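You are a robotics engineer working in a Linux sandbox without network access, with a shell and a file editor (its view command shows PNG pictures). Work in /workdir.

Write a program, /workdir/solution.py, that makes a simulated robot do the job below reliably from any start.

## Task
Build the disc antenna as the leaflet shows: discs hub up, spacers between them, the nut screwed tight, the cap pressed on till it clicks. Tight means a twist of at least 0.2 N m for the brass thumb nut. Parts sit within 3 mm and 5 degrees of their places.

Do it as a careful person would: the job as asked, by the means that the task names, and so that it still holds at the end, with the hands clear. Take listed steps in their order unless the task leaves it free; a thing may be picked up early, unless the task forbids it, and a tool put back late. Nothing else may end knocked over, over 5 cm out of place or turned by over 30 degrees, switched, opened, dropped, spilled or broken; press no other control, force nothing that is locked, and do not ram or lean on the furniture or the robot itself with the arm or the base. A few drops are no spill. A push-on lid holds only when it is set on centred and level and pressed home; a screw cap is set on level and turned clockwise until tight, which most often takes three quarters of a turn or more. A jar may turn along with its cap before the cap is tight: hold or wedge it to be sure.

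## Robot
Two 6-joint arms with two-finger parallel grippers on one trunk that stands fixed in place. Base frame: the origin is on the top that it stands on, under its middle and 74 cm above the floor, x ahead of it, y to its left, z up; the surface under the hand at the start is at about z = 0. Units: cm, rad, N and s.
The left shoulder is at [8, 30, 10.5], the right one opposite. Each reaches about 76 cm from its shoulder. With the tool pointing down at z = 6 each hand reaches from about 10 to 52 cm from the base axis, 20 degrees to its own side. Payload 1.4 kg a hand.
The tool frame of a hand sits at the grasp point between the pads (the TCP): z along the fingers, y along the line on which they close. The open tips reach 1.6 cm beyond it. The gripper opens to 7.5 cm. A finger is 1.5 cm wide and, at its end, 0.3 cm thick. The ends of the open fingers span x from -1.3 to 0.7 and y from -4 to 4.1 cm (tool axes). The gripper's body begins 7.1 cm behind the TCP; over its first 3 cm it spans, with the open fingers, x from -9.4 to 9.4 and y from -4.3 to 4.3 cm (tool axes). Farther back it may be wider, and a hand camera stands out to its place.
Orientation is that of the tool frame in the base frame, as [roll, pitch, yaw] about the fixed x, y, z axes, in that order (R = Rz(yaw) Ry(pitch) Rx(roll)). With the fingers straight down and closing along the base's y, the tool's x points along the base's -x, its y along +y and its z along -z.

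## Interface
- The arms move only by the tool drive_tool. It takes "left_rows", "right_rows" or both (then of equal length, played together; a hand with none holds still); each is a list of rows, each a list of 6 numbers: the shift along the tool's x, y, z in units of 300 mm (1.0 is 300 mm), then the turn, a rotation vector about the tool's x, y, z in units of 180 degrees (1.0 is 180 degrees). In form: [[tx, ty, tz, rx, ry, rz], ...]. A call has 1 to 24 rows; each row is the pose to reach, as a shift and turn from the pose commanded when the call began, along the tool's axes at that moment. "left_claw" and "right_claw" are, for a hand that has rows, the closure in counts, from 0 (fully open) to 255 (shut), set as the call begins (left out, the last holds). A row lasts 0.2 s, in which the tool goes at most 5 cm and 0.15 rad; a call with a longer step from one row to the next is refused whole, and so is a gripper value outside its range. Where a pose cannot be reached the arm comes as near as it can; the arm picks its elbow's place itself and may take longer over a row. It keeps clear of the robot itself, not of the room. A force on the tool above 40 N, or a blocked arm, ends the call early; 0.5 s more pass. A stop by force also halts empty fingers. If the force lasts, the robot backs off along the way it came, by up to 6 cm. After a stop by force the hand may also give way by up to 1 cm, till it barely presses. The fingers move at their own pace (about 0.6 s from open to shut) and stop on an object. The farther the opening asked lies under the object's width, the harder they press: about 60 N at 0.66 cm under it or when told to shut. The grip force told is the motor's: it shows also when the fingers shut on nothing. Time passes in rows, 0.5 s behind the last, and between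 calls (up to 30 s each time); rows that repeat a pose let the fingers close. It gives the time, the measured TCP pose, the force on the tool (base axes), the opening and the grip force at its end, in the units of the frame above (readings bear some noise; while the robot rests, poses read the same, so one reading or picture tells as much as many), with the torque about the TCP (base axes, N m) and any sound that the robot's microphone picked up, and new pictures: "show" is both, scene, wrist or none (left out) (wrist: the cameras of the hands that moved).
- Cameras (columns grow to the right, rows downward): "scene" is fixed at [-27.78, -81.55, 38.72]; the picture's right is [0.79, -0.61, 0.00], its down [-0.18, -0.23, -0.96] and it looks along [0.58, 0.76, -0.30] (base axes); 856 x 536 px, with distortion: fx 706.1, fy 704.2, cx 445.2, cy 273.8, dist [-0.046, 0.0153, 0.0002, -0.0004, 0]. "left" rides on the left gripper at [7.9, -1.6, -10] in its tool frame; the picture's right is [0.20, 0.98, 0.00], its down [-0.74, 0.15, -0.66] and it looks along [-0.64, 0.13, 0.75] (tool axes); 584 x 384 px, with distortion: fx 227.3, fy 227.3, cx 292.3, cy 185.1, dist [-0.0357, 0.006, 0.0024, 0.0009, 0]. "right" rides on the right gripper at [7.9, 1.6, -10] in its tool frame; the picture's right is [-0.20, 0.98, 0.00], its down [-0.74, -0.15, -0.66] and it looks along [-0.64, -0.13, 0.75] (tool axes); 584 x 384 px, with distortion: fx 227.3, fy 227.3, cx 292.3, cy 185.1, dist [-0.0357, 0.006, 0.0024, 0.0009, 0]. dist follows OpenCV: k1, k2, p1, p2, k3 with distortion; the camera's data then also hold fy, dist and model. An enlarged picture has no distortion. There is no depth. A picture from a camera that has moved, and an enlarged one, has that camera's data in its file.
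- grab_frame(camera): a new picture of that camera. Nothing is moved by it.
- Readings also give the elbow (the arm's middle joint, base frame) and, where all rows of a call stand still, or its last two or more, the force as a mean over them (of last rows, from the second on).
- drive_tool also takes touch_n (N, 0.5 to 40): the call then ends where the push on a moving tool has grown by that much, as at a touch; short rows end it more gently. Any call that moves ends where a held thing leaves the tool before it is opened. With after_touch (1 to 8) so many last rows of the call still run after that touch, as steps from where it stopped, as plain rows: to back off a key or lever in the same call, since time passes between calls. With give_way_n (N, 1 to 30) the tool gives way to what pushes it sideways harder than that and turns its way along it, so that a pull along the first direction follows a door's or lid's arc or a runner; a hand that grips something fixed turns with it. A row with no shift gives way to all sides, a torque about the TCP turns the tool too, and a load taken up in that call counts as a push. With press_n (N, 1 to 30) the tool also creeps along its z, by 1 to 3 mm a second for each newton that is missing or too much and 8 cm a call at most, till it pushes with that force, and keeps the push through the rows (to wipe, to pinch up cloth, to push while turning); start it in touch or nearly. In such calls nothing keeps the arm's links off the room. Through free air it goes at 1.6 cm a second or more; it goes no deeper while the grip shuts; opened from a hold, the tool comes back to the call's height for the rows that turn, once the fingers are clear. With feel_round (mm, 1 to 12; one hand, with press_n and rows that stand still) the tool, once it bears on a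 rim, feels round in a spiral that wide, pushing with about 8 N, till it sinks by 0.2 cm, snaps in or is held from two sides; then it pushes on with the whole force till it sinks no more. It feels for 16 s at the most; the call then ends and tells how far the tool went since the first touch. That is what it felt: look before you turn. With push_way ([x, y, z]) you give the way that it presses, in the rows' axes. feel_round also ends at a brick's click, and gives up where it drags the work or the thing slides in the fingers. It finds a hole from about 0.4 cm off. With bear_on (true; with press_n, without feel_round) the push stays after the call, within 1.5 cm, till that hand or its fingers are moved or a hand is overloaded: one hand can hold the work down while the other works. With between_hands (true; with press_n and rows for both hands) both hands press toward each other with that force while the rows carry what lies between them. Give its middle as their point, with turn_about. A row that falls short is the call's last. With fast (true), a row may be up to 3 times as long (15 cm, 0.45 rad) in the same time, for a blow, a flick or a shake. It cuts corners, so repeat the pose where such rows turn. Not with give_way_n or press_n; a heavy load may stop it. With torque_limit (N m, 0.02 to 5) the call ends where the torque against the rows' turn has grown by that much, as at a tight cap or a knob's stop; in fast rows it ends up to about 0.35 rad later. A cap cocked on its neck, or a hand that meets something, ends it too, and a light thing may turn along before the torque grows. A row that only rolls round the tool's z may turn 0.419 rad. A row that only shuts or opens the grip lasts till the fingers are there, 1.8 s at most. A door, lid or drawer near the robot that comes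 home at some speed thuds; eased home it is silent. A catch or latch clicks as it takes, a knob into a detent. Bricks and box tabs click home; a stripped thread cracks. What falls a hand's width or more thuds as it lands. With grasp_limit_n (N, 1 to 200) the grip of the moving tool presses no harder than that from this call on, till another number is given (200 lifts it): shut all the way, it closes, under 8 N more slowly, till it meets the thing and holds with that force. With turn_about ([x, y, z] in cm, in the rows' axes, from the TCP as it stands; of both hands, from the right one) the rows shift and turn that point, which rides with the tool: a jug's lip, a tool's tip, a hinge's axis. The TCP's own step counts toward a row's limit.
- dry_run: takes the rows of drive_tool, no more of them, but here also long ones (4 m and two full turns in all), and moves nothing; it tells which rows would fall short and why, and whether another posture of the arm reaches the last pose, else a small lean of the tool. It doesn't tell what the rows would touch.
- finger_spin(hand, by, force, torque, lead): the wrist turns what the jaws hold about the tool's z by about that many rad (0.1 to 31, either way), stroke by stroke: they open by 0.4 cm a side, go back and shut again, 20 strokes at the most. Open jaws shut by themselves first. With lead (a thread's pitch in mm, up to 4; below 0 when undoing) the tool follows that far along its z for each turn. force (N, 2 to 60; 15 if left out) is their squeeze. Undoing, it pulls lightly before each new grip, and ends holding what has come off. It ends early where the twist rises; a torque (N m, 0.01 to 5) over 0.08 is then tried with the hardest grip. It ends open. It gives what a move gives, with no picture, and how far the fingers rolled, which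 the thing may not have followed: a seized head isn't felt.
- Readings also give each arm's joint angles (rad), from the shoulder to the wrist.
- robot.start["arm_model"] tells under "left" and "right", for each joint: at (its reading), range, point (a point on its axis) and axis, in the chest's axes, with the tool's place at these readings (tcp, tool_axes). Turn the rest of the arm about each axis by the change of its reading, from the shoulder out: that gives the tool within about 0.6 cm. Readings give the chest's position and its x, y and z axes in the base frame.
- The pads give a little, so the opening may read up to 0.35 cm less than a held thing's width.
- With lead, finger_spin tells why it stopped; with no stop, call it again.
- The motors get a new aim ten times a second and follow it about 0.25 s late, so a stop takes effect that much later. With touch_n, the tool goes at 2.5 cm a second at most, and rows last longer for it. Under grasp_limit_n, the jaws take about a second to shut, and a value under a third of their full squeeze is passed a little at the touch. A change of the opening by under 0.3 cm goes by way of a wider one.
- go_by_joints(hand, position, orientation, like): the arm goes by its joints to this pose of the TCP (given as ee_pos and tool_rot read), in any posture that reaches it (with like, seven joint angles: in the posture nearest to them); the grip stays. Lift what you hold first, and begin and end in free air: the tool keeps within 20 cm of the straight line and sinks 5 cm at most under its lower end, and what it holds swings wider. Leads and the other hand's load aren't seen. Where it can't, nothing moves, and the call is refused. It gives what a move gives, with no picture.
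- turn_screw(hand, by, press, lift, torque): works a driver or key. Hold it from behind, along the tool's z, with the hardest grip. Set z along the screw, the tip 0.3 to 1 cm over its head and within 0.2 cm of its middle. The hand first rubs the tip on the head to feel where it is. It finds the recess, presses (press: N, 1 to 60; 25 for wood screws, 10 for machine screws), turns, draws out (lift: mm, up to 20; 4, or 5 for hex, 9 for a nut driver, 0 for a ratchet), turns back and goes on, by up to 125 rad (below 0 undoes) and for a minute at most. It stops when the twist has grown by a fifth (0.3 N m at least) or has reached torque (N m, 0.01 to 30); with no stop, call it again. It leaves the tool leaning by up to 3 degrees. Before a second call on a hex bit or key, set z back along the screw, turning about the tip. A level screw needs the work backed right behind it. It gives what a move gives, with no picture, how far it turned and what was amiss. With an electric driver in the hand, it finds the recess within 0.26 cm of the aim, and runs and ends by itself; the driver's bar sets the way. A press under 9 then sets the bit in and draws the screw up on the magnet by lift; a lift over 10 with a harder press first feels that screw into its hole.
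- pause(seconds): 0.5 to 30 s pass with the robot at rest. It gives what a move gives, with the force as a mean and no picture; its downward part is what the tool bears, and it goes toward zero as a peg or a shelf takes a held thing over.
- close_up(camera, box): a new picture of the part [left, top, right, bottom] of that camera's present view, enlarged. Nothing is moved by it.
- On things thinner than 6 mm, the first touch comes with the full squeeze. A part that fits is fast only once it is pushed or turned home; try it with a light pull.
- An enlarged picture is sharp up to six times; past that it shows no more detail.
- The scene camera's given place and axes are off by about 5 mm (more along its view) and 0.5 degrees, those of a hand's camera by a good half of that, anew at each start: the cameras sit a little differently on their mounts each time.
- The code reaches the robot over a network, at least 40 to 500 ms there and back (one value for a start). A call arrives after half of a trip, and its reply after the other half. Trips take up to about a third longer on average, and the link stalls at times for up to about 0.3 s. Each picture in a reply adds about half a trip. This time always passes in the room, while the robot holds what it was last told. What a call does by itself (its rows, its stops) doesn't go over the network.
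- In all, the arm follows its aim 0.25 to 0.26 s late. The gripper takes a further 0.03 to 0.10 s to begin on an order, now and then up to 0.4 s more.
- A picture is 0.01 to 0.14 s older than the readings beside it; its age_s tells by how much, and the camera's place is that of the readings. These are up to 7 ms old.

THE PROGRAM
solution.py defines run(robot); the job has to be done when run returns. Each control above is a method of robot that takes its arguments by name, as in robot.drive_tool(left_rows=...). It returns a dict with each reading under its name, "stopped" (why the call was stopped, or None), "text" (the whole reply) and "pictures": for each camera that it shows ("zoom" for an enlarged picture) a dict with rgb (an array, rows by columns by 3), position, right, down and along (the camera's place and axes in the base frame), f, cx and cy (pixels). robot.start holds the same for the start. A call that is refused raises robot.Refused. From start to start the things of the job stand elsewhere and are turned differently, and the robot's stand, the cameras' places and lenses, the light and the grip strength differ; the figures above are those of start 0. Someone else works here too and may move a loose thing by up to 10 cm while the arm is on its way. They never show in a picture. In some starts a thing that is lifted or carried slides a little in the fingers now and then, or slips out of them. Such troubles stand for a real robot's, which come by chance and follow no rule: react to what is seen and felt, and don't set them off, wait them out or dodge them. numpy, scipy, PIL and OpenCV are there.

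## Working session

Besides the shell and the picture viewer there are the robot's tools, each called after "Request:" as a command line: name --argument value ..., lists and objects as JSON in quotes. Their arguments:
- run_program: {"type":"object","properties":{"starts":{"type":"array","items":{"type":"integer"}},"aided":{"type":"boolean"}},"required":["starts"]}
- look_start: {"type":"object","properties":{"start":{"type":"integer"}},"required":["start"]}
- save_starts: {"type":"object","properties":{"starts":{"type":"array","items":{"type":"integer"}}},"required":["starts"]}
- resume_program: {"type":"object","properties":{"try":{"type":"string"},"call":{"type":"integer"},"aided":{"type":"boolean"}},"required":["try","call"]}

Start 0 reads:
t: 0.0
left_ee_pos: [39.99, 29.62, 12.99]
left_tool_rot: [-3.133, 0.007, -3.135]
left_force: [-1.7, -0.5, -0.2]
left_wrist_torque: [-0.02, -0.01, -0.01]
left_width: 7.5
left_grasp_force: 0.0
left_joint angles: [0.005, 0.435, 0.0, 1.272, 1.428, 1.562, 0.012]
left_elbow: [19.23, 29.96, 34.45]
right_ee_pos: [39.94, -29.67, 13.06]
right_tool_rot: [3.134, 0.007, 3.133]
right_force: [-0.8, -0.6, -0.3]
right_wrist_torque: [0.01, -0.02, -0.04]
right_width: 7.52
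right_grasp_force: 0.0
right_joint angles: [0.005, 0.433, 0.0, 1.272, 1.428, 1.564, 0.014]
right_elbow: [19.25, -29.81, 34.32]
chest position: [-0.0, 0.01, 10.48]
chest axes: [[1.0, 0.0, 0.0], [0.0, 1.0, 0.0], [0.0, 0.0, 1.0]]
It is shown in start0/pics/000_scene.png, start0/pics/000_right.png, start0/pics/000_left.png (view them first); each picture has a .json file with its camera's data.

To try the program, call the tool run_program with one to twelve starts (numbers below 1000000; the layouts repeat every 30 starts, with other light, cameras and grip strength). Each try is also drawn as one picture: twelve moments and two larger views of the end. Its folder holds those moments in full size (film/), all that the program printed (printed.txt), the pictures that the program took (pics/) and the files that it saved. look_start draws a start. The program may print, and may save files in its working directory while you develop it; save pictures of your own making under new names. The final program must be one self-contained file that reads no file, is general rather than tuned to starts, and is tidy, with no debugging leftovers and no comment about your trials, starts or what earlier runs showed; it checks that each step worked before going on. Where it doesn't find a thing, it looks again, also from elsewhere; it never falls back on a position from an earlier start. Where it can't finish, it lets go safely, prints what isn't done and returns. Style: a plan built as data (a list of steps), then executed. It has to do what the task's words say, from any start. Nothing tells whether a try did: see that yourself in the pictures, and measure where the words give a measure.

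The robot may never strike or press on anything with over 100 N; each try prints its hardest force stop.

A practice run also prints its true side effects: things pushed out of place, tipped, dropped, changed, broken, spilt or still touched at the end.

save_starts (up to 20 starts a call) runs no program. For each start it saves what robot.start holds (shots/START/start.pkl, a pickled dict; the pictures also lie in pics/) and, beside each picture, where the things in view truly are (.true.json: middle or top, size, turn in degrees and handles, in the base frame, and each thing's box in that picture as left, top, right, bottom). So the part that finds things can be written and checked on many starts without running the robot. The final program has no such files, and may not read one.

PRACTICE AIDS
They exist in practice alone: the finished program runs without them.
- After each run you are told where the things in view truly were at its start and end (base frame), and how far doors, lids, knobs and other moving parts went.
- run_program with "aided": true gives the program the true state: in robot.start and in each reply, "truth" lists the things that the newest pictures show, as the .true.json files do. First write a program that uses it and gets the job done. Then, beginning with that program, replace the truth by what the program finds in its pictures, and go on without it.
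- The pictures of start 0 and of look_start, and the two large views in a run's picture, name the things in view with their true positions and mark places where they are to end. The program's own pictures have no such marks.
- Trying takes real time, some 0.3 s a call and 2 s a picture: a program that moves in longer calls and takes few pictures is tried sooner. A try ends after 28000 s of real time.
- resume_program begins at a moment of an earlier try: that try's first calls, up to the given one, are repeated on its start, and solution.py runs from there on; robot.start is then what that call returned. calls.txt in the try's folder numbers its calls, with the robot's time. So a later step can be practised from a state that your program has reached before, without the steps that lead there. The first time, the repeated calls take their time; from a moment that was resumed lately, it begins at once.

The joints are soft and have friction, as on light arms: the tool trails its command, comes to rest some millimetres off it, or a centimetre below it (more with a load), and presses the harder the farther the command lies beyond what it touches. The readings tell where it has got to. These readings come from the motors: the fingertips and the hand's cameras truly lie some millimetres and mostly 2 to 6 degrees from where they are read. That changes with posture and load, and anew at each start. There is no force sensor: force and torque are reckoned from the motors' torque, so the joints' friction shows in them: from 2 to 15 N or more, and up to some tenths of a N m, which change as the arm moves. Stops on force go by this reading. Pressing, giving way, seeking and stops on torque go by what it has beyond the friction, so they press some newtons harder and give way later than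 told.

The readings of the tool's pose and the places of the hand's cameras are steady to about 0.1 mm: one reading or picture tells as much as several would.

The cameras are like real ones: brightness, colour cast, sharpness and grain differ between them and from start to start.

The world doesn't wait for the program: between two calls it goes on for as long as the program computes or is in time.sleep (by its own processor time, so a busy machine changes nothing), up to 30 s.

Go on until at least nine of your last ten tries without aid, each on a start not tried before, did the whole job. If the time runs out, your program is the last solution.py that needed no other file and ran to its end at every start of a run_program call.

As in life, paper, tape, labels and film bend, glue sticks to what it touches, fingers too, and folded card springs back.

```bash
cd /workdir; ls -laR . | head -50; cat start0/pics/*.json; nproc; free -g
```

```text
.:
total 16
drwxr-xr-x  4 agent agent 4096 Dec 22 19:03 .
drwxr-xr-x 22 root  root  4096 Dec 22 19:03 ..
drwxr-xr-x  2 agent agent 4096 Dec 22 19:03 pics
drwxr-xr-x  3 agent agent 4096 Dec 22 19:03 start0

./pics:
total 8
drwxr-xr-x 2 agent agent 4096 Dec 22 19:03 .
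drwxr-xr-x 4 agent agent 4096 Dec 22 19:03 ..

./start0:
total 12
drwxr-xr-x 3 agent agent 4096 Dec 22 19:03 .
drwxr-xr-x 4 agent agent 4096 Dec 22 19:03 ..
drwxr-xr-x 2 agent agent 4096 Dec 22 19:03 pics

./start0/pics:
total 1128
drwxr-xr-x 2 agent agent   4096 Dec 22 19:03 .
drwxr-xr-x 3 agent agent   4096 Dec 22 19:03 ..
-rw-r--r-- 1 agent agent    272 Jan  1  1970 000_left.json
-rw-r--r-- 1 agent agent 257165 Jan  1  1970 000_left.png
-rw-r--r-- 1 agent agent    270 Jan  1  1970 000_right.json
-rw-r--r-- 1 agent agent 266895 Jan  1  1970 000_right.png
-rw-r--r-- 1 agent agent    274 Jan  1  1970 000_scene.json
-rw-r--r-- 1 agent agent 602768 Jan  1  1970 000_scene.png
{"position": [32.14, 28.13, 23.01], "right": [-0.2103, 0.9776, -0.0094], "down": [0.7313, 0.1637, 0.6621], "along": [0.6488, 0.1325, -0.7494], "f": 227.3, "cx": 292.3, "cy": 185.1, "fy": 227.3, "dist": [-0.0357, 0.006, 0.0024, 0.0009, 0], "model": "radial", "age_s": 0.04}{"position": [32.0, -28.08, 23.12], "right": [0.211, 0.9774, 0.0106], "down": [0.7313, -0.165, 0.6618], "along": [0.6487, -0.132, -0.7496], "f": 227.3, "cx": 292.3, "cy": 185.1, "fy": 227.3, "dist": [-0.0357, 0.006, 0.0024, 0.0009, 0], "model": "radial", "age_s": 0.025}{"position": [-27.78, -81.55, 38.72], "right": [0.7921, -0.6104, 0.0], "down": [-0.1805, -0.2343, -0.9553], "along": [0.583, 0.7567, -0.2958], "f": 706.1, "cx": 445.2, "cy": 273.8, "fy": 704.2, "dist": [-0.046, 0.0153, 0.0002, -0.0004, 0], "model": "radial", "age_s": 0.081}2
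               total        used        free      shared  buff/cache   available
Mem:               3           0           3           0           0           3
Swap:              0           0           0
```

View /workdir/start0/pics/000_scene.png

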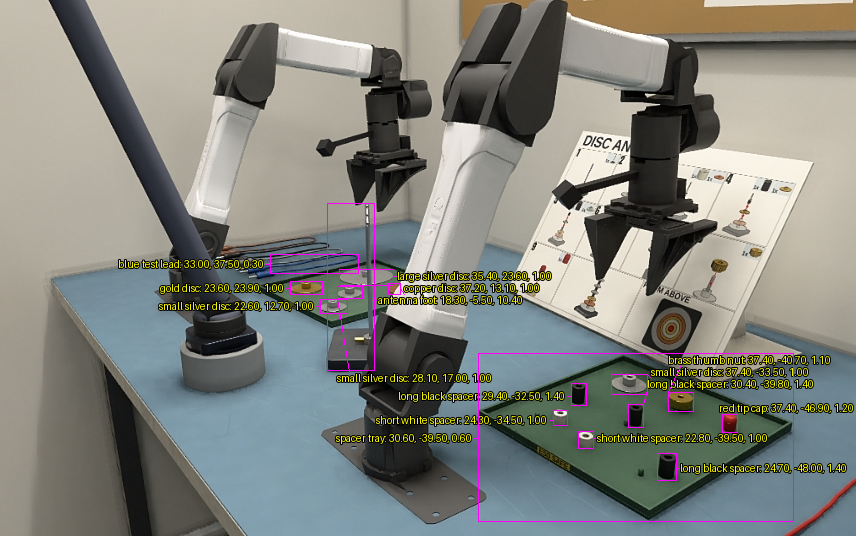

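View /workdir/start0/pics/000_right.png

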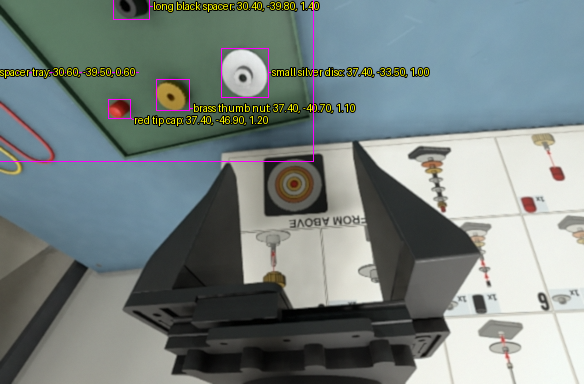

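View /workdir/start0/pics/000_left.png

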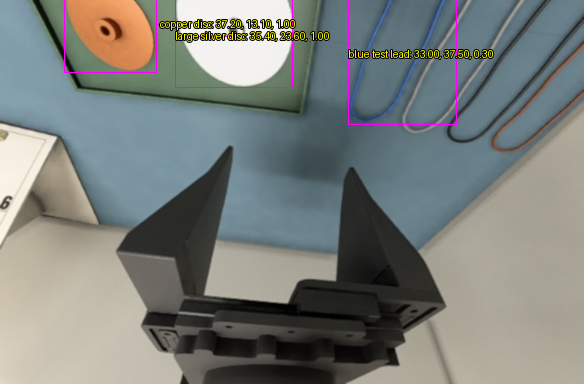

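Request:
save_starts --starts '[0,1,2,3,4,5,6,7,8,9,10,11,12,13,14,15,16,17,18,19]'

```text
shots/0: start.pkl, pics/000_scene.true.json, pics/000_right.true.json, pics/000_left.true.json
shots/1: start.pkl, pics/000_scene.true.json, pics/000_right.true.json, pics/000_left.true.json
shots/2: start.pkl, pics/000_scene.true.json, pics/000_right.true.json, pics/000_left.true.json
shots/3: start.pkl, pics/000_scene.true.json, pics/000_right.true.json, pics/000_left.true.json
shots/4: start.pkl, pics/000_scene.true.json, pics/000_right.true.json, pics/000_left.true.json
shots/5: start.pkl, pics/000_scene.true.json, pics/000_right.true.json, pics/000_left.true.json
shots/6: start.pkl, pics/000_scene.true.json, pics/000_right.true.json, pics/000_left.true.json
shots/7: start.pkl, pics/000_scene.true.json, pics/000_right.true.json, pics/000_left.true.json
shots/8: start.pkl, pics/000_scene.true.json, pics/000_right.true.json, pics/000_left.true.json
shots/9: start.pkl, pics/000_scene.true.json, pics/000_right.true.json, pics/000_left.true.json
shots/10: start.pkl, pics/000_scene.true.json, pics/000_right.true.json, pics/000_left.true.json
shots/11: start.pkl, pics/000_scene.true.json, pics/000_right.true.json, pics/000_left.true.json
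shots/12: start.pkl, pics/000_scene.true.json, pics/000_right.true.json, pics/000_left.true.json
shots/13: start.pkl, pics/000_scene.true.json, pics/000_right.true.json, pics/000_left.true.json
shots/14: start.pkl, pics/000_scene.true.json, pics/000_right.true.json, pics/000_left.true.json
shots/15: start.pkl, pics/000_scene.true.json, pics/000_right.true.json, pics/000_left.true.json
shots/16: start.pkl, pics/000_scene.true.json, pics/000_right.true.json, pics/000_left.true.json
shots/17: start.pkl, pics/000_scene.true.json, pics/000_right.true.json, pics/000_left.true.json
shots/18: start.pkl, pics/000_scene.true.json, pics/000_right.true.json, pics/000_left.true.json
shots/19: start.pkl, pics/000_scene.true.json, pics/000_right.true.json, pics/000_left.true.json
```

Request:
look_start --start 1

```text
t: 0.0
left_ee_pos: [39.93, 29.67, 13.02]
left_tool_rot: [-3.135, 0.007, -3.131]
left_force: [-1.5, 0.0, -0.4]
left_wrist_torque: [-0.02, 0.0, 0.03]
left_width: 7.5
left_grasp_force: 0.1
left_joint angles: [0.003, 0.433, 0.0, 1.274, 1.428, 1.564, 0.014]
left_elbow: [19.12, 30.12, 34.53]
right_ee_pos: [39.92, -29.66, 13.07]
right_tool_rot: [3.133, 0.005, 3.133]
right_force: [-1.2, 0.0, -0.1]
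right_wrist_torque: [-0.01, 0.0, -0.01]
right_width: 7.49
right_grasp_force: 0.0
right_joint angles: [0.003, 0.435, 0.0, 1.271, 1.431, 1.562, 0.014]
right_elbow: [19.17, -29.84, 34.55]
chest position: [0.01, 0.01, 10.51]
chest axes: [[1.0, 0.0, 0.0], [0.0, 1.0, 0.0], [0.0, 0.0, 1.0]]
pictures: runs/002_start1/pics/000_scene.png, runs/002_start1/pics/000_right.png, runs/002_start1/pics/000_left.png
```

Request:
save_starts --starts '[20,21,22,23,24,25,26,27,28,29]'

```text
shots/20: start.pkl, pics/000_scene.true.json, pics/000_right.true.json, pics/000_left.true.json
shots/21: start.pkl, pics/000_scene.true.json, pics/000_right.true.json, pics/000_left.true.json
shots/22: start.pkl, pics/000_scene.true.json, pics/000_right.true.json, pics/000_left.true.json
shots/23: start.pkl, pics/000_scene.true.json, pics/000_right.true.json, pics/000_left.true.json
shots/24: start.pkl, pics/000_scene.true.json, pics/000_right.true.json, pics/000_left.true.json
shots/25: start.pkl, pics/000_scene.true.json, pics/000_right.true.json, pics/000_left.true.json
shots/26: start.pkl, pics/000_scene.true.json, pics/000_right.true.json, pics/000_left.true.json
shots/27: start.pkl, pics/000_scene.true.json, pics/000_right.true.json, pics/000_left.true.json
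shots/28: start.pkl, pics/000_scene.true.json, pics/000_right.true.json, pics/000_left.true.json
shots/29: start.pkl, pics/000_scene.true.json, pics/000_right.true.json, pics/000_left.true.json
```

```bash
cd /workdir; ls -R shots/0; cat shots/0/pics/*.true.json; python3 -c "
import pickle
s=pickle.load(open('shots/0/start.pkl','rb'))
for k,v in s.items():
    if k=='pictures':
        for c,p in v.items():
            print(c,{a:(b if a!='rgb' else b.shape) for a,b in p.items()})
    else: print(k,repr(v))
"; python3 --version; pip list 2>/dev/null
```

```text
shots/0:
pics
start.pkl

shots/0/pics:
000_left.json
000_left.png
000_left.true.json
000_right.json
000_right.png
000_right.true.json
000_scene.json
000_scene.png
000_scene.true.json
{"time_s": 0.0, "things": [{"name": "antenna foot", "centre": [18.3, -5.5, 10.4], "size": [11.0, 11.0, 20.7], "yaw": 55.0, "tilt": 0, "foot_top_z": [0.0, 20.7]}, {"name": "large silver disc", "centre": [35.4, 23.6, 1.0], "size": [9.6, 9.6, 1.2], "yaw": -86.0, "tilt": 0, "foot_top_z": [0.4, 1.6], "box": [175, -17, 292, 87]}, {"name": "short white spacer", "centre": [24.3, -34.5, 1.0], "size": [1.5, 1.5, 1.1], "yaw": -178.0, "tilt": 0, "foot_top_z": [0.4, 1.5]}, {"name": "copper disc", "centre": [37.2, 13.1, 1.0], "size": [6.8, 6.8, 1.2], "yaw": -86.0, "tilt": 0, "foot_top_z": [0.4, 1.6], "box": [64, -15, 156, 72]}, {"name": "short white spacer", "centre": [22.8, -39.5, 1.0], "size": [1.5, 1.5, 1.1], "yaw": -90.0, "tilt": 0, "foot_top_z": [0.4, 1.5]}, {"name": "gold disc", "centre": [23.6, 23.9, 1.0], "size": [5.4, 5.4, 1.2], "yaw": -86.0, "tilt": 0, "foot_top_z": [0.4, 1.6]}, {"name": "long black spacer", "centre": [24.7, -48.0, 1.4], "size": [1.5, 1.5, 2.0], "yaw": -148.0, "tilt": 0, "foot_top_z": [0.4, 2.4]}, {"name": "small silver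 disc", "centre": [22.6, 12.7, 1.0], "size": [4.2, 4.2, 1.2], "yaw": -165.0, "tilt": 0, "foot_top_z": [0.4, 1.6]}, {"name": "long black spacer", "centre": [29.4, -32.5, 1.4], "size": [1.5, 1.5, 2.0], "yaw": -90.0, "tilt": 0, "foot_top_z": [0.4, 2.4]}, {"name": "small silver disc", "centre": [28.1, 17.0, 1.0], "size": [4.2, 4.2, 1.2], "yaw": -86.0, "tilt": 0, "foot_top_z": [0.4, 1.6]}, {"name": "long black spacer", "centre": [30.4, -39.8, 1.4], "size": [1.5, 1.5, 2.0], "yaw": -123.0, "tilt": 0, "foot_top_z": [0.4, 2.4]}, {"name": "small silver disc", "centre": [37.4, -33.5, 1.0], "size": [4.2, 4.2, 1.2], "yaw": -90.0, "tilt": 0, "foot_top_z": [0.4, 1.6]}, {"name": "brass thumb nut", "centre": [37.4, -40.7, 1.1], "size": [2.6, 2.6, 1.4], "yaw": -90.0, "tilt": 0, "foot_top_z": [0.4, 1.8]}, {"name": "red tip cap", "centre": [37.4, -46.9, 1.2], "size": [1.4, 1.4, 1.6], "yaw": -90.0, "tilt": 0, "foot_top_z": [0.4, 2.1]}, {"name": "blue test lead", "centre": [33.0, 37.5, 0.3], "corners": [[23.7, 39.5, 0.6], [23.7, 35.5, 0.6], [40.8, 36.1, 0.2], [40.7, 38.9, 0.2]], "top_z": 0.6, "box": [348, -17, 456, 124]}, {"name": "spacer tray", "centre": [30.6, -39.5, 0.6], "size": [23.0, 25.0, 1.1], "yaw": -90.0, "tilt": 0, "foot_top_z": [0.0, 1.1]}]}{"time_s": 0.0, "things": [{"name": "antenna foot", "centre": [18.3, -5.5, 10.4], "size": [11.0, 11.0, 20.7], "yaw": 55.0, "tilt": 0, "foot_top_z": [0.0, 20.7]}, {"name": "large silver disc", "centre": [35.4, 23.6, 1.0], "size": [9.6, 9.6, 1.2], "yaw": -86.0, "tilt": 0, "foot_top_z": [0.4, 1.6]}, {"name": "short white spacer", "centre": [24.3, -34.5, 1.0], "size": [1.5, 1.5, 1.1], "yaw": -178.0, "tilt": 0, "foot_top_z": [0.4, 1.5]}, {"name": "copper disc", "centre": [37.2, 13.1, 1.0], "size": [6.8, 6.8, 1.2], "yaw": -86.0, "tilt": 0, "foot_top_z":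 [0.4, 1.6]}, {"name": "short white spacer", "centre": [22.8, -39.5, 1.0], "size": [1.5, 1.5, 1.1], "yaw": -90.0, "tilt": 0, "foot_top_z": [0.4, 1.5]}, {"name": "gold disc", "centre": [23.6, 23.9, 1.0], "size": [5.4, 5.4, 1.2], "yaw": -86.0, "tilt": 0, "foot_top_z": [0.4, 1.6]}, {"name": "long black spacer", "centre": [24.7, -48.0, 1.4], "size": [1.5, 1.5, 2.0], "yaw": -148.0, "tilt": 0, "foot_top_z": [0.4, 2.4]}, {"name": "small silver disc", "centre": [22.6, 12.7, 1.0], "size": [4.2, 4.2, 1.2], "yaw": -165.0, "tilt": 0, "foot_top_z": [0.4, 1.6]}, {"name": "long black spacer", "centre": [29.4, -32.5, 1.4], "size": [1.5, 1.5, 2.0], "yaw": -90.0, "tilt": 0, "foot_top_z": [0.4, 2.4]}, {"name": "small silver disc", "centre": [28.1, 17.0, 1.0], "size": [4.2, 4.2, 1.2], "yaw": -86.0, "tilt": 0, "foot_top_z": [0.4, 1.6]}, {"name": "long black spacer", "centre": [30.4, -39.8, 1.4], "size": [1.5, 1.5, 2.0], "yaw": -123.0, "tilt": 0, "foot_top_z": [0.4, 2.4], "box": [113, -9, 149, 19]}, {"name": "small silver disc", "centre": [37.4, -33.5, 1.0], "size": [4.2, 4.2, 1.2], "yaw": -90.0, "tilt": 0, "foot_top_z": [0.4, 1.6], "box": [221, 48, 268, 97]}, {"name": "brass thumb nut", "centre": [37.4, -40.7, 1.1], "size": [2.6, 2.6, 1.4], "yaw": -90.0, "tilt": 0, "foot_top_z": [0.4, 1.8], "box": [156, 79, 189, 110]}, {"name": "red tip cap", "centre": [37.4, -46.9, 1.2], "size": [1.4, 1.4, 1.6], "yaw": -90.0, "tilt": 0, "foot_top_z": [0.4, 2.1], "box": [108, 99, 130, 118]}, {"name": "blue test lead", "centre": [33.0, 37.5, 0.3], "corners": [[23.7, 39.5, 0.6], [23.7, 35.5, 0.6], [40.8, 36.1, 0.2], [40.7, 38.9, 0.2]], "top_z": 0.6}, {"name": "spacer tray", "centre": [30.6, -39.5, 0.6], "size": [23.0, 25.0, 1.1], "yaw": -90.0, "tilt": 0, "foot_top_z": [0.0, 1.1], "box": [-8, -17, 313, 161]}]}{"time_s":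 0.0, "things": [{"name": "antenna foot", "centre": [18.3, -5.5, 10.4], "size": [11.0, 11.0, 20.7], "yaw": 55.0, "tilt": 0, "foot_top_z": [0.0, 20.7], "box": [327, 203, 374, 370]}, {"name": "large silver disc", "centre": [35.4, 23.6, 1.0], "size": [9.6, 9.6, 1.2], "yaw": -86.0, "tilt": 0, "foot_top_z": [0.4, 1.6], "box": [339, 269, 393, 285]}, {"name": "short white spacer", "centre": [24.3, -34.5, 1.0], "size": [1.5, 1.5, 1.1], "yaw": -178.0, "tilt": 0, "foot_top_z": [0.4, 1.5], "box": [553, 410, 567, 425]}, {"name": "copper disc", "centre": [37.2, 13.1, 1.0], "size": [6.8, 6.8, 1.2], "yaw": -86.0, "tilt": 0, "foot_top_z": [0.4, 1.6], "box": [388, 283, 400, 294]}, {"name": "short white spacer", "centre": [22.8, -39.5, 1.0], "size": [1.5, 1.5, 1.1], "yaw": -90.0, "tilt": 0, "foot_top_z": [0.4, 1.5], "box": [578, 431, 593, 448]}, {"name": "gold disc", "centre": [23.6, 23.9, 1.0], "size": [5.4, 5.4, 1.2], "yaw": -86.0, "tilt": 0, "foot_top_z": [0.4, 1.6], "box": [290, 281, 322, 294]}, {"name": "long black spacer", "centre": [24.7, -48.0, 1.4], "size": [1.5, 1.5, 2.0], "yaw": -148.0, "tilt": 0, "foot_top_z": [0.4, 2.4], "box": [657, 453, 676, 480]}, {"name": "small silver disc", "centre": [22.6, 12.7, 1.0], "size": [4.2, 4.2, 1.2], "yaw": -165.0, "tilt": 0, "foot_top_z": [0.4, 1.6], "box": [320, 299, 347, 313]}, {"name": "long black spacer", "centre": [29.4, -32.5, 1.4], "size": [1.5, 1.5, 2.0], "yaw": -90.0, "tilt": 0, "foot_top_z": [0.4, 2.4], "box": [571, 383, 586, 405]}, {"name": "small silver disc", "centre": [28.1, 17.0, 1.0], "size": [4.2, 4.2, 1.2], "yaw": -86.0, "tilt": 0, "foot_top_z": [0.4, 1.6], "box": [337, 286, 362, 298]}, {"name": "long black spacer", "centre": [30.4, -39.8, 1.4], "size": [1.5, 1.5, 2.0], "yaw": -123.0, "tilt": 0, "foot_top_z": [0.4, 2.4], "box":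 [628, 404, 643, 427]}, {"name": "small silver disc", "centre": [37.4, -33.5, 1.0], "size": [4.2, 4.2, 1.2], "yaw": -90.0, "tilt": 0, "foot_top_z": [0.4, 1.6], "box": [611, 374, 647, 394]}, {"name": "brass thumb nut", "centre": [37.4, -40.7, 1.1], "size": [2.6, 2.6, 1.4], "yaw": -90.0, "tilt": 0, "foot_top_z": [0.4, 1.8], "box": [668, 392, 693, 411]}, {"name": "red tip cap", "centre": [37.4, -46.9, 1.2], "size": [1.4, 1.4, 1.6], "yaw": -90.0, "tilt": 0, "foot_top_z": [0.4, 2.1], "box": [722, 414, 737, 432]}, {"name": "blue test lead", "centre": [33.0, 37.5, 0.3], "corners": [[23.7, 39.5, 0.6], [23.7, 35.5, 0.6], [40.8, 36.1, 0.2], [40.7, 38.9, 0.2]], "top_z": 0.6, "box": [270, 254, 358, 273]}, {"name": "spacer tray", "centre": [30.6, -39.5, 0.6], "size": [23.0, 25.0, 1.1], "yaw": -90.0, "tilt": 0, "foot_top_z": [0.0, 1.1], "box": [478, 353, 793, 521]}]}stopped None
text 't: 0.0\nleft_ee_pos: [39.99, 29.62, 12.99]\nleft_tool_rot: [-3.133, 0.007, -3.135]\nleft_force: [-1.7, -0.5, -0.2]\nleft_wrist_torque: [-0.02, -0.01, -0.01]\nleft_width: 7.5\nleft_grasp_force: 0.0\nleft_joint angles: [0.005, 0.435, 0.0, 1.272, 1.428, 1.562, 0.012]\nleft_elbow: [19.23, 29.96, 34.45]\nright_ee_pos: [39.94, -29.67, 13.06]\nright_tool_rot: [3.134, 0.007, 3.133]\nright_force: [-0.8, -0.6, -0.3]\nright_wrist_torque: [0.01, -0.02, -0.04]\nright_width: 7.52\nright_grasp_force: 0.0\nright_joint angles: [0.005, 0.433, 0.0, 1.272, 1.428, 1.564, 0.014]\nright_elbow: [19.25, -29.81, 34.32]\nchest position: [-0.0, 0.01, 10.48]\nchest axes: [[1.0, 0.0, 0.0], [0.0, 1.0, 0.0], [0.0, 0.0, 1.0]]'
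t 0.0
left_ee_pos [39.99, 29.62, 12.99]
left_tool_rot [-3.133, 0.007, -3.135]
left_force [-1.7, -0.5, -0.2]
left_wrist_torque [-0.02, -0.01, -0.01]
left_width 7.5
left_grasp_force 0.0
left_joint angles [0.005, 0.435, 0.0, 1.272, 1.428, 1.562, 0.012]
left_elbow [19.23, 29.96, 34.45]
right_ee_pos [39.94, -29.67, 13.06]
right_tool_rot [3.134, 0.007, 3.133]
right_force [-0.8, -0.6, -0.3]
right_wrist_torque [0.01, -0.02, -0.04]
right_width 7.52
right_grasp_force 0.0
right_joint angles [0.005, 0.433, 0.0, 1.272, 1.428, 1.564, 0.014]
right_elbow [19.25, -29.81, 34.32]
chest position [-0.0, 0.01, 10.48]
chest axes [[1.0, 0.0, 0.0], [0.0, 1.0, 0.0], [0.0, 0.0, 1.0]]
scene {'position': array([-27.78, -81.55,  38.72]), 'right': array([ 0.7921, -0.6104,  0.    ]), 'down': array([-0.1805, -0.2343, -0.9553]), 'along': array([ 0.583 ,  0.7567, -0.2958]), 'f': 706.1, 'cx': 445.2, 'cy': 273.8, 'fy': 704.2, 'dist': array([-0.046 ,  0.0153,  0.0002, -0.0004,  0.    ]), 'model': 'radial', 'age_s': 0.081, 'rgb': (536, 856, 3)}
right {'position': array([ 32.  , -28.08,  23.12]), 'right': array([0.211 , 0.9774, 0.0106]), 'down': array([ 0.7313, -0.165 ,  0.6618]), 'along': array([ 0.6487, -0.132 , -0.7496]), 'f': 227.3, 'cx': 292.3, 'cy': 185.1, 'fy': 227.3, 'dist': array([-0.0357,  0.006 ,  0.0024,  0.0009,  0.    ]), 'model': 'radial', 'age_s': 0.025, 'rgb': (384, 584, 3)}
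left {'position': array([32.14, 28.13, 23.01]), 'right': array([-0.2103,  0.9776, -0.0094]), 'down': array([0.7313, 0.1637, 0.6621]), 'along': array([ 0.6488,  0.1325, -0.7494]), 'f': 227.3, 'cx': 292.3, 'cy': 185.1, 'fy': 227.3, 'dist': array([-0.0357,  0.006 ,  0.0024,  0.0009,  0.    ]), 'model': 'radial', 'age_s': 0.04, 'rgb': (384, 584, 3)}
arm_model {'left': {'at': [0.00506, 0.43441, 0.0, 1.27235, 1.42698, 1.56155, 0.01239], 'range': [[-2.58309, 3.01942], [-1.53589, 2.05949], [0.0, 0.0], [0.03491, 3.05433], [-1.53589, 1.53589], [0.03491, 3.10669], [-2.05949, 2.05949]], 'point': [[6.0, 30.0, -4.09], [8.0, 29.99, 0.0], [8.0, 29.99, 0.0], [19.11, 29.93, 23.95], [44.2, 29.8, 26.58], [48.21, 29.79, 19.21], [44.28, 29.77, 15.65]], 'axis': [[0.0, 0.0, -1.0], [0.0051, 1.0, 0.0], [0.0, 0.0, 0.0], [0.0051, 1.0, 0.0], [0.0051, 1.0, 0.0], [1.0, -0.0051, 0.0079], [-0.0079, 0.0093, 0.9999]], 'slides': [False, False, False, False, False, False, False], 'tcp': [39.99, 29.62, 2.51], 'tool_axes': [[-0.9999, -0.0073, -0.0078], [-0.0072, 0.9999, -0.0094], [0.0079, -0.0093, -0.9999]]}, 'right': {'at': [0.00436, 0.43337, 0.0, 1.272, 1.42838, 1.56347, 0.01326], 'range': [[-2.58309, 3.01942], [-1.53589, 2.05949], [0.0, 0.0], [0.03491, 3.05433], [-1.53589, 1.53589], [0.03491, 3.10669], [-2.05949, 2.05949]], 'point': [[6.0, -30.0, -4.09], [8.0, -29.99, 0.0], [8.0, -29.99, 0.0], [19.08, -29.94, 23.96], [44.17, -29.83, 26.62], [48.18, -29.81, 19.26], [44.25, -29.8, 15.69]], 'axis': [[0.0, 0.0, 1.0], [-0.0044, 1.0, 0.0], [0.0, 0.0, 0.0], [-0.0044, 1.0, 0.0], [-0.0044, 1.0, 0.0], [-1.0, -0.0044, -0.0079], [0.0078, 0.0074, -0.9999]], 'slides': [False, False, False, False, False, False, False], 'tcp': [39.96, -29.67, 2.56], 'tool_axes': [[-0.9999, 0.0089, -0.0078], [0.0088, 0.9999, 0.0075], [0.0078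, 0.0074, -0.9999]]}}
Python 3.13.15
```

View /workdir/runs/002_start1/pics/000_scene.png

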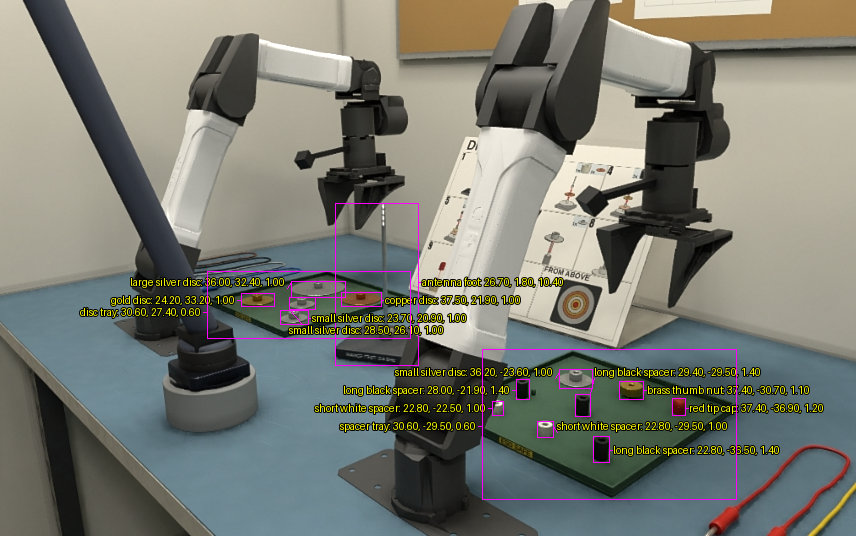

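```bash
cd /workdir; python3 -c "
import json
for s in range(30):
    d={}
    for c in ['scene','left','right']:
        t=json.load(open(f'shots/{s}/pics/000_{c}.true.json'))['things']
    print('==',s)
    print('; '.join(f\"{x['name'].replace(' spacer','').replace(' disc','')} {x['centre'][0]},{x['centre'][1]}\"+(f\" z{x['centre'][2]} tilt{x['tilt']}\" if x.get('tilt') else '')+(f\" yaw{x['yaw']}\" if 'foot' in x['name'] or 'tray' in x['name'] else '') for x in t))
"
python3 -c "
from PIL import Image
for k in range(2):
    im=Image.new('RGB',(856*3//2+0,536*5//2))
    for i in range(15):
        a=Image.open(f'/workdir/shots/{k*15+i}/pics/000_scene.png').resize((428,268))
        im.paste(a,((i%3)*428,(i//3)*268))
    im.save(f'/tmp/m{k}.png')
"; python3 -c "import cv2,scipy,numpy;print(cv2.__version__,scipy.__version__,numpy.__version__)"
```

```text
== 0
antenna foot 18.3,-5.5 yaw55.0; large silver 35.4,23.6; short white 24.3,-34.5; copper 37.2,13.1; short white 22.8,-39.5; gold 23.6,23.9; long black 24.7,-48.0; small silver 22.6,12.7; long black 29.4,-32.5; small silver 28.1,17.0; long black 30.4,-39.8; small silver 37.4,-33.5; brass thumb nut 37.4,-40.7; red tip cap 37.4,-46.9; blue test lead 33.0,37.5; spacer tray 30.6,-39.5 yaw-90.0
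== 1
antenna foot 26.7,1.8 yaw-61.0; large silver 36.0,32.4; short white 22.8,-22.5; copper 37.5,21.9; short white 22.8,-29.5; gold 24.2,33.2; long black 22.8,-36.5; small silver 23.7,20.9; long black 28.0,-21.9; small silver 28.5,26.1; long black 29.4,-29.5; small silver 36.2,-23.6; brass thumb nut 37.4,-30.7; red tip cap 37.4,-36.9; spacer tray 30.6,-29.5 yaw-90.0; disc tray 30.6,27.4 yaw-88.0
== 2
antenna foot 21.3,-12.8 yaw173.0; large silver 30.8,23.8; short white 17.8,-32.5; copper 32.8,13.4; short white 17.8,-39.5; gold 19.0,24.0; long black 17.8,-46.5; small silver 19.1,11.8; long black 24.4,-32.5; small silver 23.6,17.2; long black 24.4,-39.5; small silver 34.2,-34.4; brass thumb nut 33.7,-40.1; red tip cap 32.4,-46.9; blue test lead 28.0,37.5; spacer tray 25.6,-39.5 yaw-90.0
== 3
antenna foot 39.2,-9.9 yaw137.0; large silver 40.6,22.5; short white 26.1,-33.9; copper 41.9,11.9; short white 27.5,-41.2; gold 28.9,23.5; long black 27.8,-46.5; long black 34.4,-32.5; small silver 33.0,16.4; long black 34.4,-39.5; small silver 42.4,-33.5; brass thumb nut 42.4,-39.2; red tip cap 41.9,-45.3; blue test lead 38.0,37.5; spacer tray 35.6,-39.5 yaw-90.0; disc tray 35.2,17.6 yaw-89.0
== 4
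antenna foot 39.3,-4.5 yaw-7.0; large silver 36.1,32.3; short white 22.7,-24.2; copper 37.2,21.7; short white 22.5,-28.3; gold 24.4,33.5; long black 24.0,-36.9; small silver 23.4,21.3; long black 28.8,-22.2; small silver 28.4,26.3; long black 29.7,-29.1; small silver 38.6,-23.2; brass thumb nut 37.8,-29.3; red tip cap 40.4,-34.9; spacer tray 30.9,-29.0 yaw-83.0; disc tray 30.6,27.5 yaw-90.0
== 5
antenna foot 20.3,-7.5 yaw28.0; large silver 31.4,27.4; short white 19.2,-28.9; copper 32.0,16.8; short white 17.8,-34.5; gold 19.7,29.2; long black 17.8,-41.5; small silver 18.2,17.0; long black 24.4,-27.5; small silver 23.4,21.8; long black 24.4,-34.5; small silver 32.4,-28.5; brass thumb nut 32.4,-35.7; red tip cap 33.2,-40.1; spacer tray 25.6,-34.5 yaw-90.0; disc tray 25.7,22.9 yaw-93.0
== 6
antenna foot 36.7,-1.5 yaw-120.0; large silver 40.6,26.7; short white 27.8,-27.5; copper 43.4,16.5; short white 27.8,-34.5; gold 28.9,26.0; long black 27.8,-41.5; small silver 29.9,13.8; long black 34.4,-27.5; small silver 34.0,19.5; long black 33.4,-33.8; small silver 42.4,-28.5; brass thumb nut 42.4,-35.7; red tip cap 42.4,-41.9; spacer tray 35.6,-34.5 yaw-90.0; disc tray 36.0,21.1 yaw-80.0
== 7
antenna foot 18.1,13.3 yaw-69.0; large silver 36.2,44.7; short white 22.8,-12.5; copper 37.8,34.2; short white 22.2,-18.2; long black 22.7,-27.9; small silver 22.9,31.6; long black 29.4,-12.5; small silver 28.8,38.3; long black 28.5,-17.9; small silver 37.4,-13.5; brass thumb nut 37.4,-20.7; red tip cap 37.4,-26.9; disc tray 30.9,39.7 yaw-87.0; spacer tray 30.6,-19.5 yaw-90.0; red test lead 33.1,-42.0
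== 8
antenna foot 17.3,12.4 yaw-10.0; large silver 30.1,43.1; short white 17.9,-13.2; copper 31.5,32.6; short white 19.0,-19.2; gold 18.4,44.1; long black 18.3,-25.0; small silver 17.7,31.9; long black 24.4,-12.9; long black 24.7,-19.9; small silver 32.5,-13.7; brass thumb nut 32.7,-20.9; red tip cap 34.7,-25.7; red test lead 28.1,-42.0; spacer tray 25.9,-19.9 yaw-88.0; disc tray 24.7,38.2 yaw-89.0
== 9
antenna foot 28.7,5.8 yaw148.0; large silver 35.0,35.4; short white 24.7,-17.1; copper 37.4,25.0; short white 24.1,-25.8; gold 23.3,35.2; long black 24.0,-32.8; small silver 23.8,23.0; long black 30.8,-18.9; small silver 26.2,29.0; long black 30.7,-25.9; small silver 38.0,-19.1; brass thumb nut 38.7,-27.2; red tip cap 38.6,-33.4; spacer tray 31.9,-25.9 yaw-91.0; disc tray 30.2,30.0 yaw-83.0
== 10
antenna foot 19.7,2.4 yaw-67.0; large silver 41.5,36.6; copper 42.8,26.0; short white 27.8,-24.5; gold 29.7,39.2; long black 27.8,-31.5; small silver 29.0,25.4; long black 34.4,-17.5; small silver 33.9,30.5; long black 34.9,-26.0; small silver 42.4,-18.5; brass thumb nut 42.4,-25.7; red tip cap 42.4,-31.9; disc tray 36.1,31.7 yaw-89.0; spacer tray 35.6,-24.5 yaw-90.0; red test lead 38.1,-47.0
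== 11
antenna foot 21.3,-11.1 yaw117.0; large silver 40.8,24.7; short white 27.8,-32.5; copper 42.1,14.1; short white 27.8,-39.5; gold 29.1,25.8; long black 27.8,-46.5; small silver 28.3,13.6; long black 32.5,-30.7; small silver 33.2,18.6; long black 34.4,-39.5; small silver 42.4,-33.5; brass thumb nut 42.4,-40.7; red tip cap 42.3,-45.0; blue test lead 38.0,37.5; disc tray 35.4,19.8 yaw-89.0
== 12
antenna foot 21.3,3.5 yaw-13.0; large silver 35.7,32.1; short white 22.8,-22.5; copper 37.1,21.6; short white 22.8,-29.5; gold 24.0,33.1; long black 21.8,-35.0; small silver 23.3,20.8; long black 29.7,-21.5; small silver 28.2,26.0; long black 29.4,-29.5; small silver 36.3,-23.2; brass thumb nut 37.4,-30.7; red tip cap 37.4,-36.9; spacer tray 30.6,-29.5 yaw-90.0; disc tray 30.4,27.2 yaw-89.0
== 13
antenna foot 24.2,-5.0 yaw-157.0; large silver 36.1,32.4; short white 22.8,-22.5; copper 36.7,21.8; short white 22.8,-29.5; gold 24.4,34.1; long black 22.8,-36.5; small silver 22.9,22.0; long black 28.4,-21.5; small silver 28.1,26.7; long black 29.4,-29.5; small silver 37.4,-23.5; brass thumb nut 37.4,-30.7; red tip cap 37.4,-36.9; disc tray 30.4,27.8 yaw-93.0; spacer tray 30.6,-29.5 yaw-90.0
== 14
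antenna foot 38.0,5.5 yaw84.0; large silver 35.7,43.7; short white 23.4,-12.5; copper 37.9,33.2; short white 24.9,-20.3; gold 23.9,43.6; long black 23.8,-26.5; small silver 24.2,31.4; long black 30.0,-12.4; small silver 28.7,36.9; long black 30.2,-19.4; small silver 37.7,-14.7; brass thumb nut 39.2,-22.0; red tip cap 38.4,-26.5; disc tray 30.7,38.3 yaw-84.0; spacer tray 31.4,-19.3 yaw-88.0
== 15
antenna foot 41.7,5.2 yaw-27.0; large silver 41.4,38.3; short white 27.8,-17.5; copper 41.8,27.7; short white 26.2,-23.1; gold 29.8,40.3; long black 26.4,-29.2; small silver 28.0,28.2; long black 34.4,-17.5; small silver 33.3,32.9; long black 32.6,-23.4; small silver 42.4,-18.5; brass thumb nut 42.4,-25.7; red tip cap 44.2,-30.6; disc tray 35.6,33.9 yaw-94.0; spacer tray 35.6,-24.5 yaw-90.0
== 16
antenna foot 42.0,7.1 yaw92.0; large silver 39.5,35.3; copper 41.7,24.9; short white 27.8,-24.9; gold 27.7,35.2; long black 28.0,-31.9; small silver 27.5,21.1; long black 32.5,-19.4; small silver 32.5,28.5; long black 34.4,-24.7; small silver 40.1,-17.6; brass thumb nut 42.4,-25.6; red tip cap 42.6,-31.8; disc tray 34.5,29.9 yaw-84.0; spacer tray 35.6,-24.7 yaw-88.0; blue test lead 38.0,47.5
== 17
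antenna foot 25.0,1.8 yaw-141.0; large silver 35.3,32.8; short white 23.9,-23.7; copper 37.7,22.4; short white 23.4,-29.8; gold 22.0,33.8; long black 23.4,-36.8; small silver 24.0,20.3; long black 30.0,-22.9; small silver 28.4,25.9; long black 30.0,-29.9; small silver 38.0,-23.9; brass thumb nut 38.0,-31.1; red tip cap 37.0,-38.7; spacer tray 31.2,-29.9 yaw-90.0; disc tray 30.4,27.4 yaw-83.0
== 18
antenna foot 13.8,7.2 yaw-47.0; large silver 36.2,39.2; copper 36.6,28.5; short white 23.1,-25.4; gold 24.5,41.1; long black 23.6,-28.9; small silver 22.8,28.9; small silver 28.1,33.6; long black 29.1,-24.0; small silver 37.4,-18.5; brass thumb nut 37.0,-25.7; red tip cap 35.0,-31.4; disc tray 30.4,34.7 yaw-93.0; spacer tray 30.3,-24.1 yaw-93.0; red test lead 33.1,-47.0; blue test lead 33.0,52.5
== 19
antenna foot 25.6,-8.4 yaw107.0; large silver 41.4,24.4; short white 28.6,-31.9; copper 43.7,14.0; short white 26.6,-37.5; gold 29.7,24.3; long black 28.0,-45.9; small silver 30.1,12.0; long black 35.2,-32.2; small silver 34.5,17.6; long black 34.9,-39.2; small silver 43.2,-33.5; brass thumb nut 42.9,-40.7; red tip cap 43.6,-45.2; blue test lead 38.0,37.5; spacer tray 36.1,-39.2 yaw-93.0
== 20
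antenna foot 27.4,-8.9 yaw129.0; large silver 36.3,29.6; short white 22.8,-27.5; copper 37.6,19.0; short white 22.8,-34.5; gold 24.6,30.6; long black 24.6,-42.8; small silver 23.8,18.4; long black 29.4,-27.5; small silver 28.7,23.5; long black 29.4,-34.5; small silver 37.4,-28.5; brass thumb nut 37.4,-35.7; red tip cap 36.9,-40.7; disc tray 30.9,24.7 yaw-89.0; spacer tray 30.6,-34.5 yaw-90.0
== 21
antenna foot 31.1,-0.2 yaw-79.0; large silver 35.4,33.3; copper 37.9,23.0; short white 22.8,-29.5; gold 23.6,33.0; long black 22.8,-36.5; small silver 24.3,20.7; long black 29.5,-24.0; small silver 28.5,26.4; long black 28.2,-29.6; small silver 37.4,-23.5; brass thumb nut 37.4,-30.7; red tip cap 38.1,-38.8; spacer tray 30.6,-29.5 yaw-90.0; disc tray 30.6,27.8 yaw-82.0; blue test lead 33.0,47.5
== 22
antenna foot 16.9,-1.6 yaw-27.0; large silver 36.1,32.3; copper 37.2,21.7; short white 22.9,-31.2; gold 24.4,33.5; long black 22.8,-36.5; small silver 21.7,20.3; long black 29.4,-22.5; small silver 28.4,26.3; long black 29.4,-29.5; small silver 37.4,-23.5; brass thumb nut 37.4,-30.7; red tip cap 37.4,-36.9; spacer tray 30.6,-29.5 yaw-90.0; disc tray 30.6,27.5 yaw-90.0; blue test lead 33.0,47.5
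== 23
antenna foot 19.3,-5.6 yaw-177.0; large silver 31.1,22.3; short white 17.8,-32.5; copper 32.2,11.7; short white 18.4,-40.5; gold 19.4,23.5; long black 18.5,-44.6; small silver 18.4,11.3; long black 24.4,-32.5; small silver 23.4,16.3; long black 24.4,-39.5; small silver 32.4,-33.5; brass thumb nut 34.3,-40.7; red tip cap 32.4,-46.9; blue test lead 28.0,37.5; spacer tray 25.6,-39.5 yaw-90.0
== 24
antenna foot 17.2,5.4 yaw59.0; large silver 30.5,43.1; short white 19.5,-12.8; copper 32.6,32.7; short white 19.2,-18.0; gold 18.7,43.1; small silver 18.9,30.9; long black 26.0,-11.3; small silver 23.4,36.4; long black 25.8,-18.2; small silver 35.6,-14.6; brass thumb nut 33.7,-19.7; red tip cap 33.5,-25.9; antenna leaflet 54.1,19.0; disc tray 25.5,37.8 yaw-84.0; red test lead 28.1,-42.0
== 25
antenna foot 35.0,3.2 yaw72.0; large silver 36.1,37.3; short white 23.0,-16.6; copper 37.2,25.7; short white 22.6,-23.6; long black 23.4,-32.2; small silver 21.4,27.2; long black 29.6,-16.9; small silver 28.4,31.3; long black 29.2,-23.9; small silver 37.5,-18.3; brass thumb nut 37.1,-25.5; red tip cap 34.9,-31.7; disc tray 30.6,32.5 yaw-90.0; spacer tray 30.4,-24.0 yaw-93.0; red test lead 33.1,-47.0
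== 26
antenna foot 22.4,-10.3 yaw-150.0; large silver 35.2,23.3; short white 21.5,-33.2; copper 36.4,12.7; short white 22.8,-39.5; gold 24.0,25.7; long black 22.8,-46.5; small silver 22.6,12.1; long black 29.4,-32.5; small silver 27.6,17.2; long black 29.4,-39.5; small silver 37.4,-33.5; brass thumb nut 36.7,-39.8; red tip cap 38.6,-44.8; blue test lead 33.0,37.5; antenna leaflet 55.9,-22.4
== 27
antenna foot 25.2,-11.0 yaw37.0; large silver 36.4,29.6; short white 23.1,-27.6; copper 37.7,19.0; short white 23.0,-33.1; gold 24.6,30.5; long black 24.8,-42.8; small silver 23.9,18.3; long black 29.7,-27.6; small silver 28.8,23.4; long black 31.7,-35.0; small silver 39.1,-29.8; brass thumb nut 37.7,-35.9; red tip cap 37.6,-42.1; spacer tray 30.9,-34.7 yaw-90.0; disc tray 31.0,24.7 yaw-89.0
== 28
antenna foot 20.0,-11.0 yaw63.0; large silver 40.7,28.0; short white 26.8,-29.4; copper 42.9,17.6; short white 27.8,-34.5; gold 28.9,28.0; long black 27.8,-41.5; small silver 29.2,15.8; long black 34.4,-27.5; small silver 33.7,21.3; long black 34.4,-34.5; small silver 42.4,-28.5; brass thumb nut 43.2,-36.7; red tip cap 44.4,-41.8; disc tray 35.7,22.7 yaw-84.0; spacer tray 35.6,-34.5 yaw-90.0
== 29
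antenna foot 29.2,-13.3 yaw-10.0; large silver 40.9,24.9; short white 27.8,-32.5; copper 42.2,14.3; short white 27.8,-39.5; gold 29.1,25.8; long black 27.8,-46.5; small silver 26.8,14.0; long black 34.3,-30.6; small silver 33.3,18.7; long black 34.4,-39.5; small silver 41.0,-32.8; brass thumb nut 42.4,-40.7; red tip cap 42.4,-46.9; blue test lead 38.0,37.5; disc tray 35.5,20.0 yaw-88.0
4.12.0 1.16.1 2.3.5
```

View /tmp/m0.png

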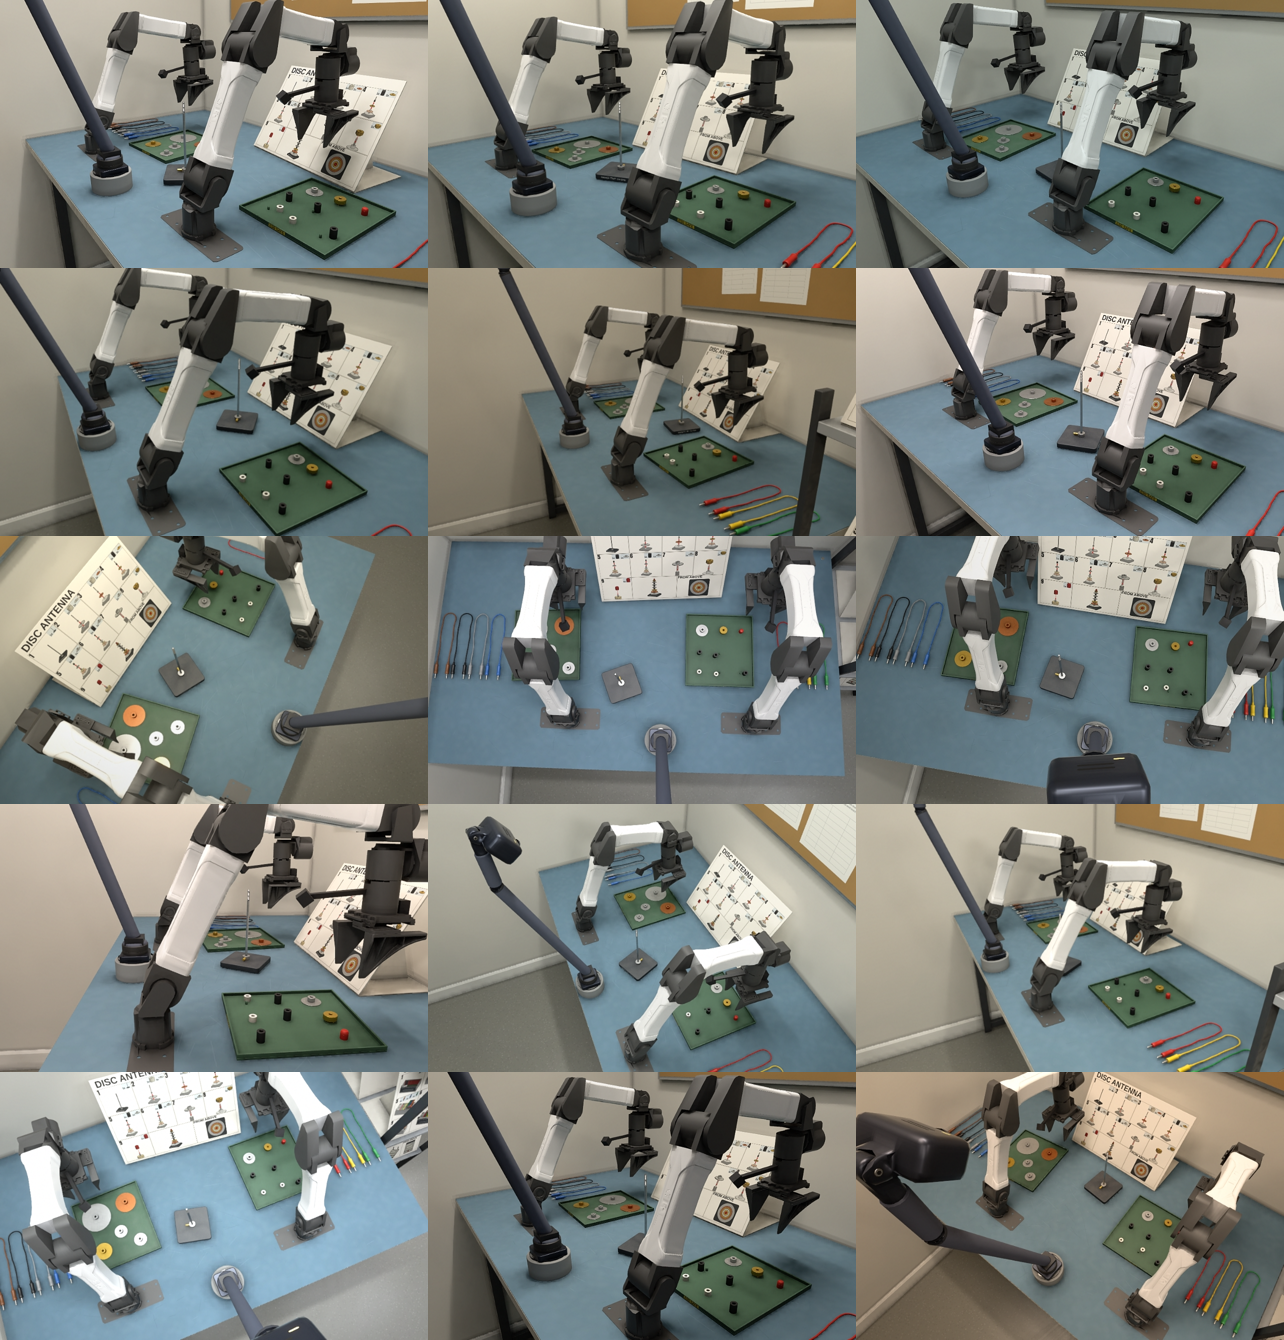

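```bash
cd /workdir; cat > solution.py <<'EOF'
import numpy as np
from PIL import Image
def run(robot):
    print([a for a in dir(robot) if not a.startswith('__')])
    for i,b in enumerate([[590,70,850,240],[590,70,720,155],[720,70,850,155],[590,155,720,240],[720,155,850,240]]):
        pass
    boxes={'all':[570,90,880-30,360]}
    r=robot.close_up(camera='scene',box=[570,100,790,340])
    print(r['text'])
    p=r['pictures']['zoom']; print({k:(v if k!='rgb' else v.shape) for k,v in p.items()})
    print(robot.start.get('truth'))
EOF
python3 -c "
from PIL import Image
for k in range(1,2):
    im=Image.open('/tmp/m1.png')
"
```

```text
(no output)
```

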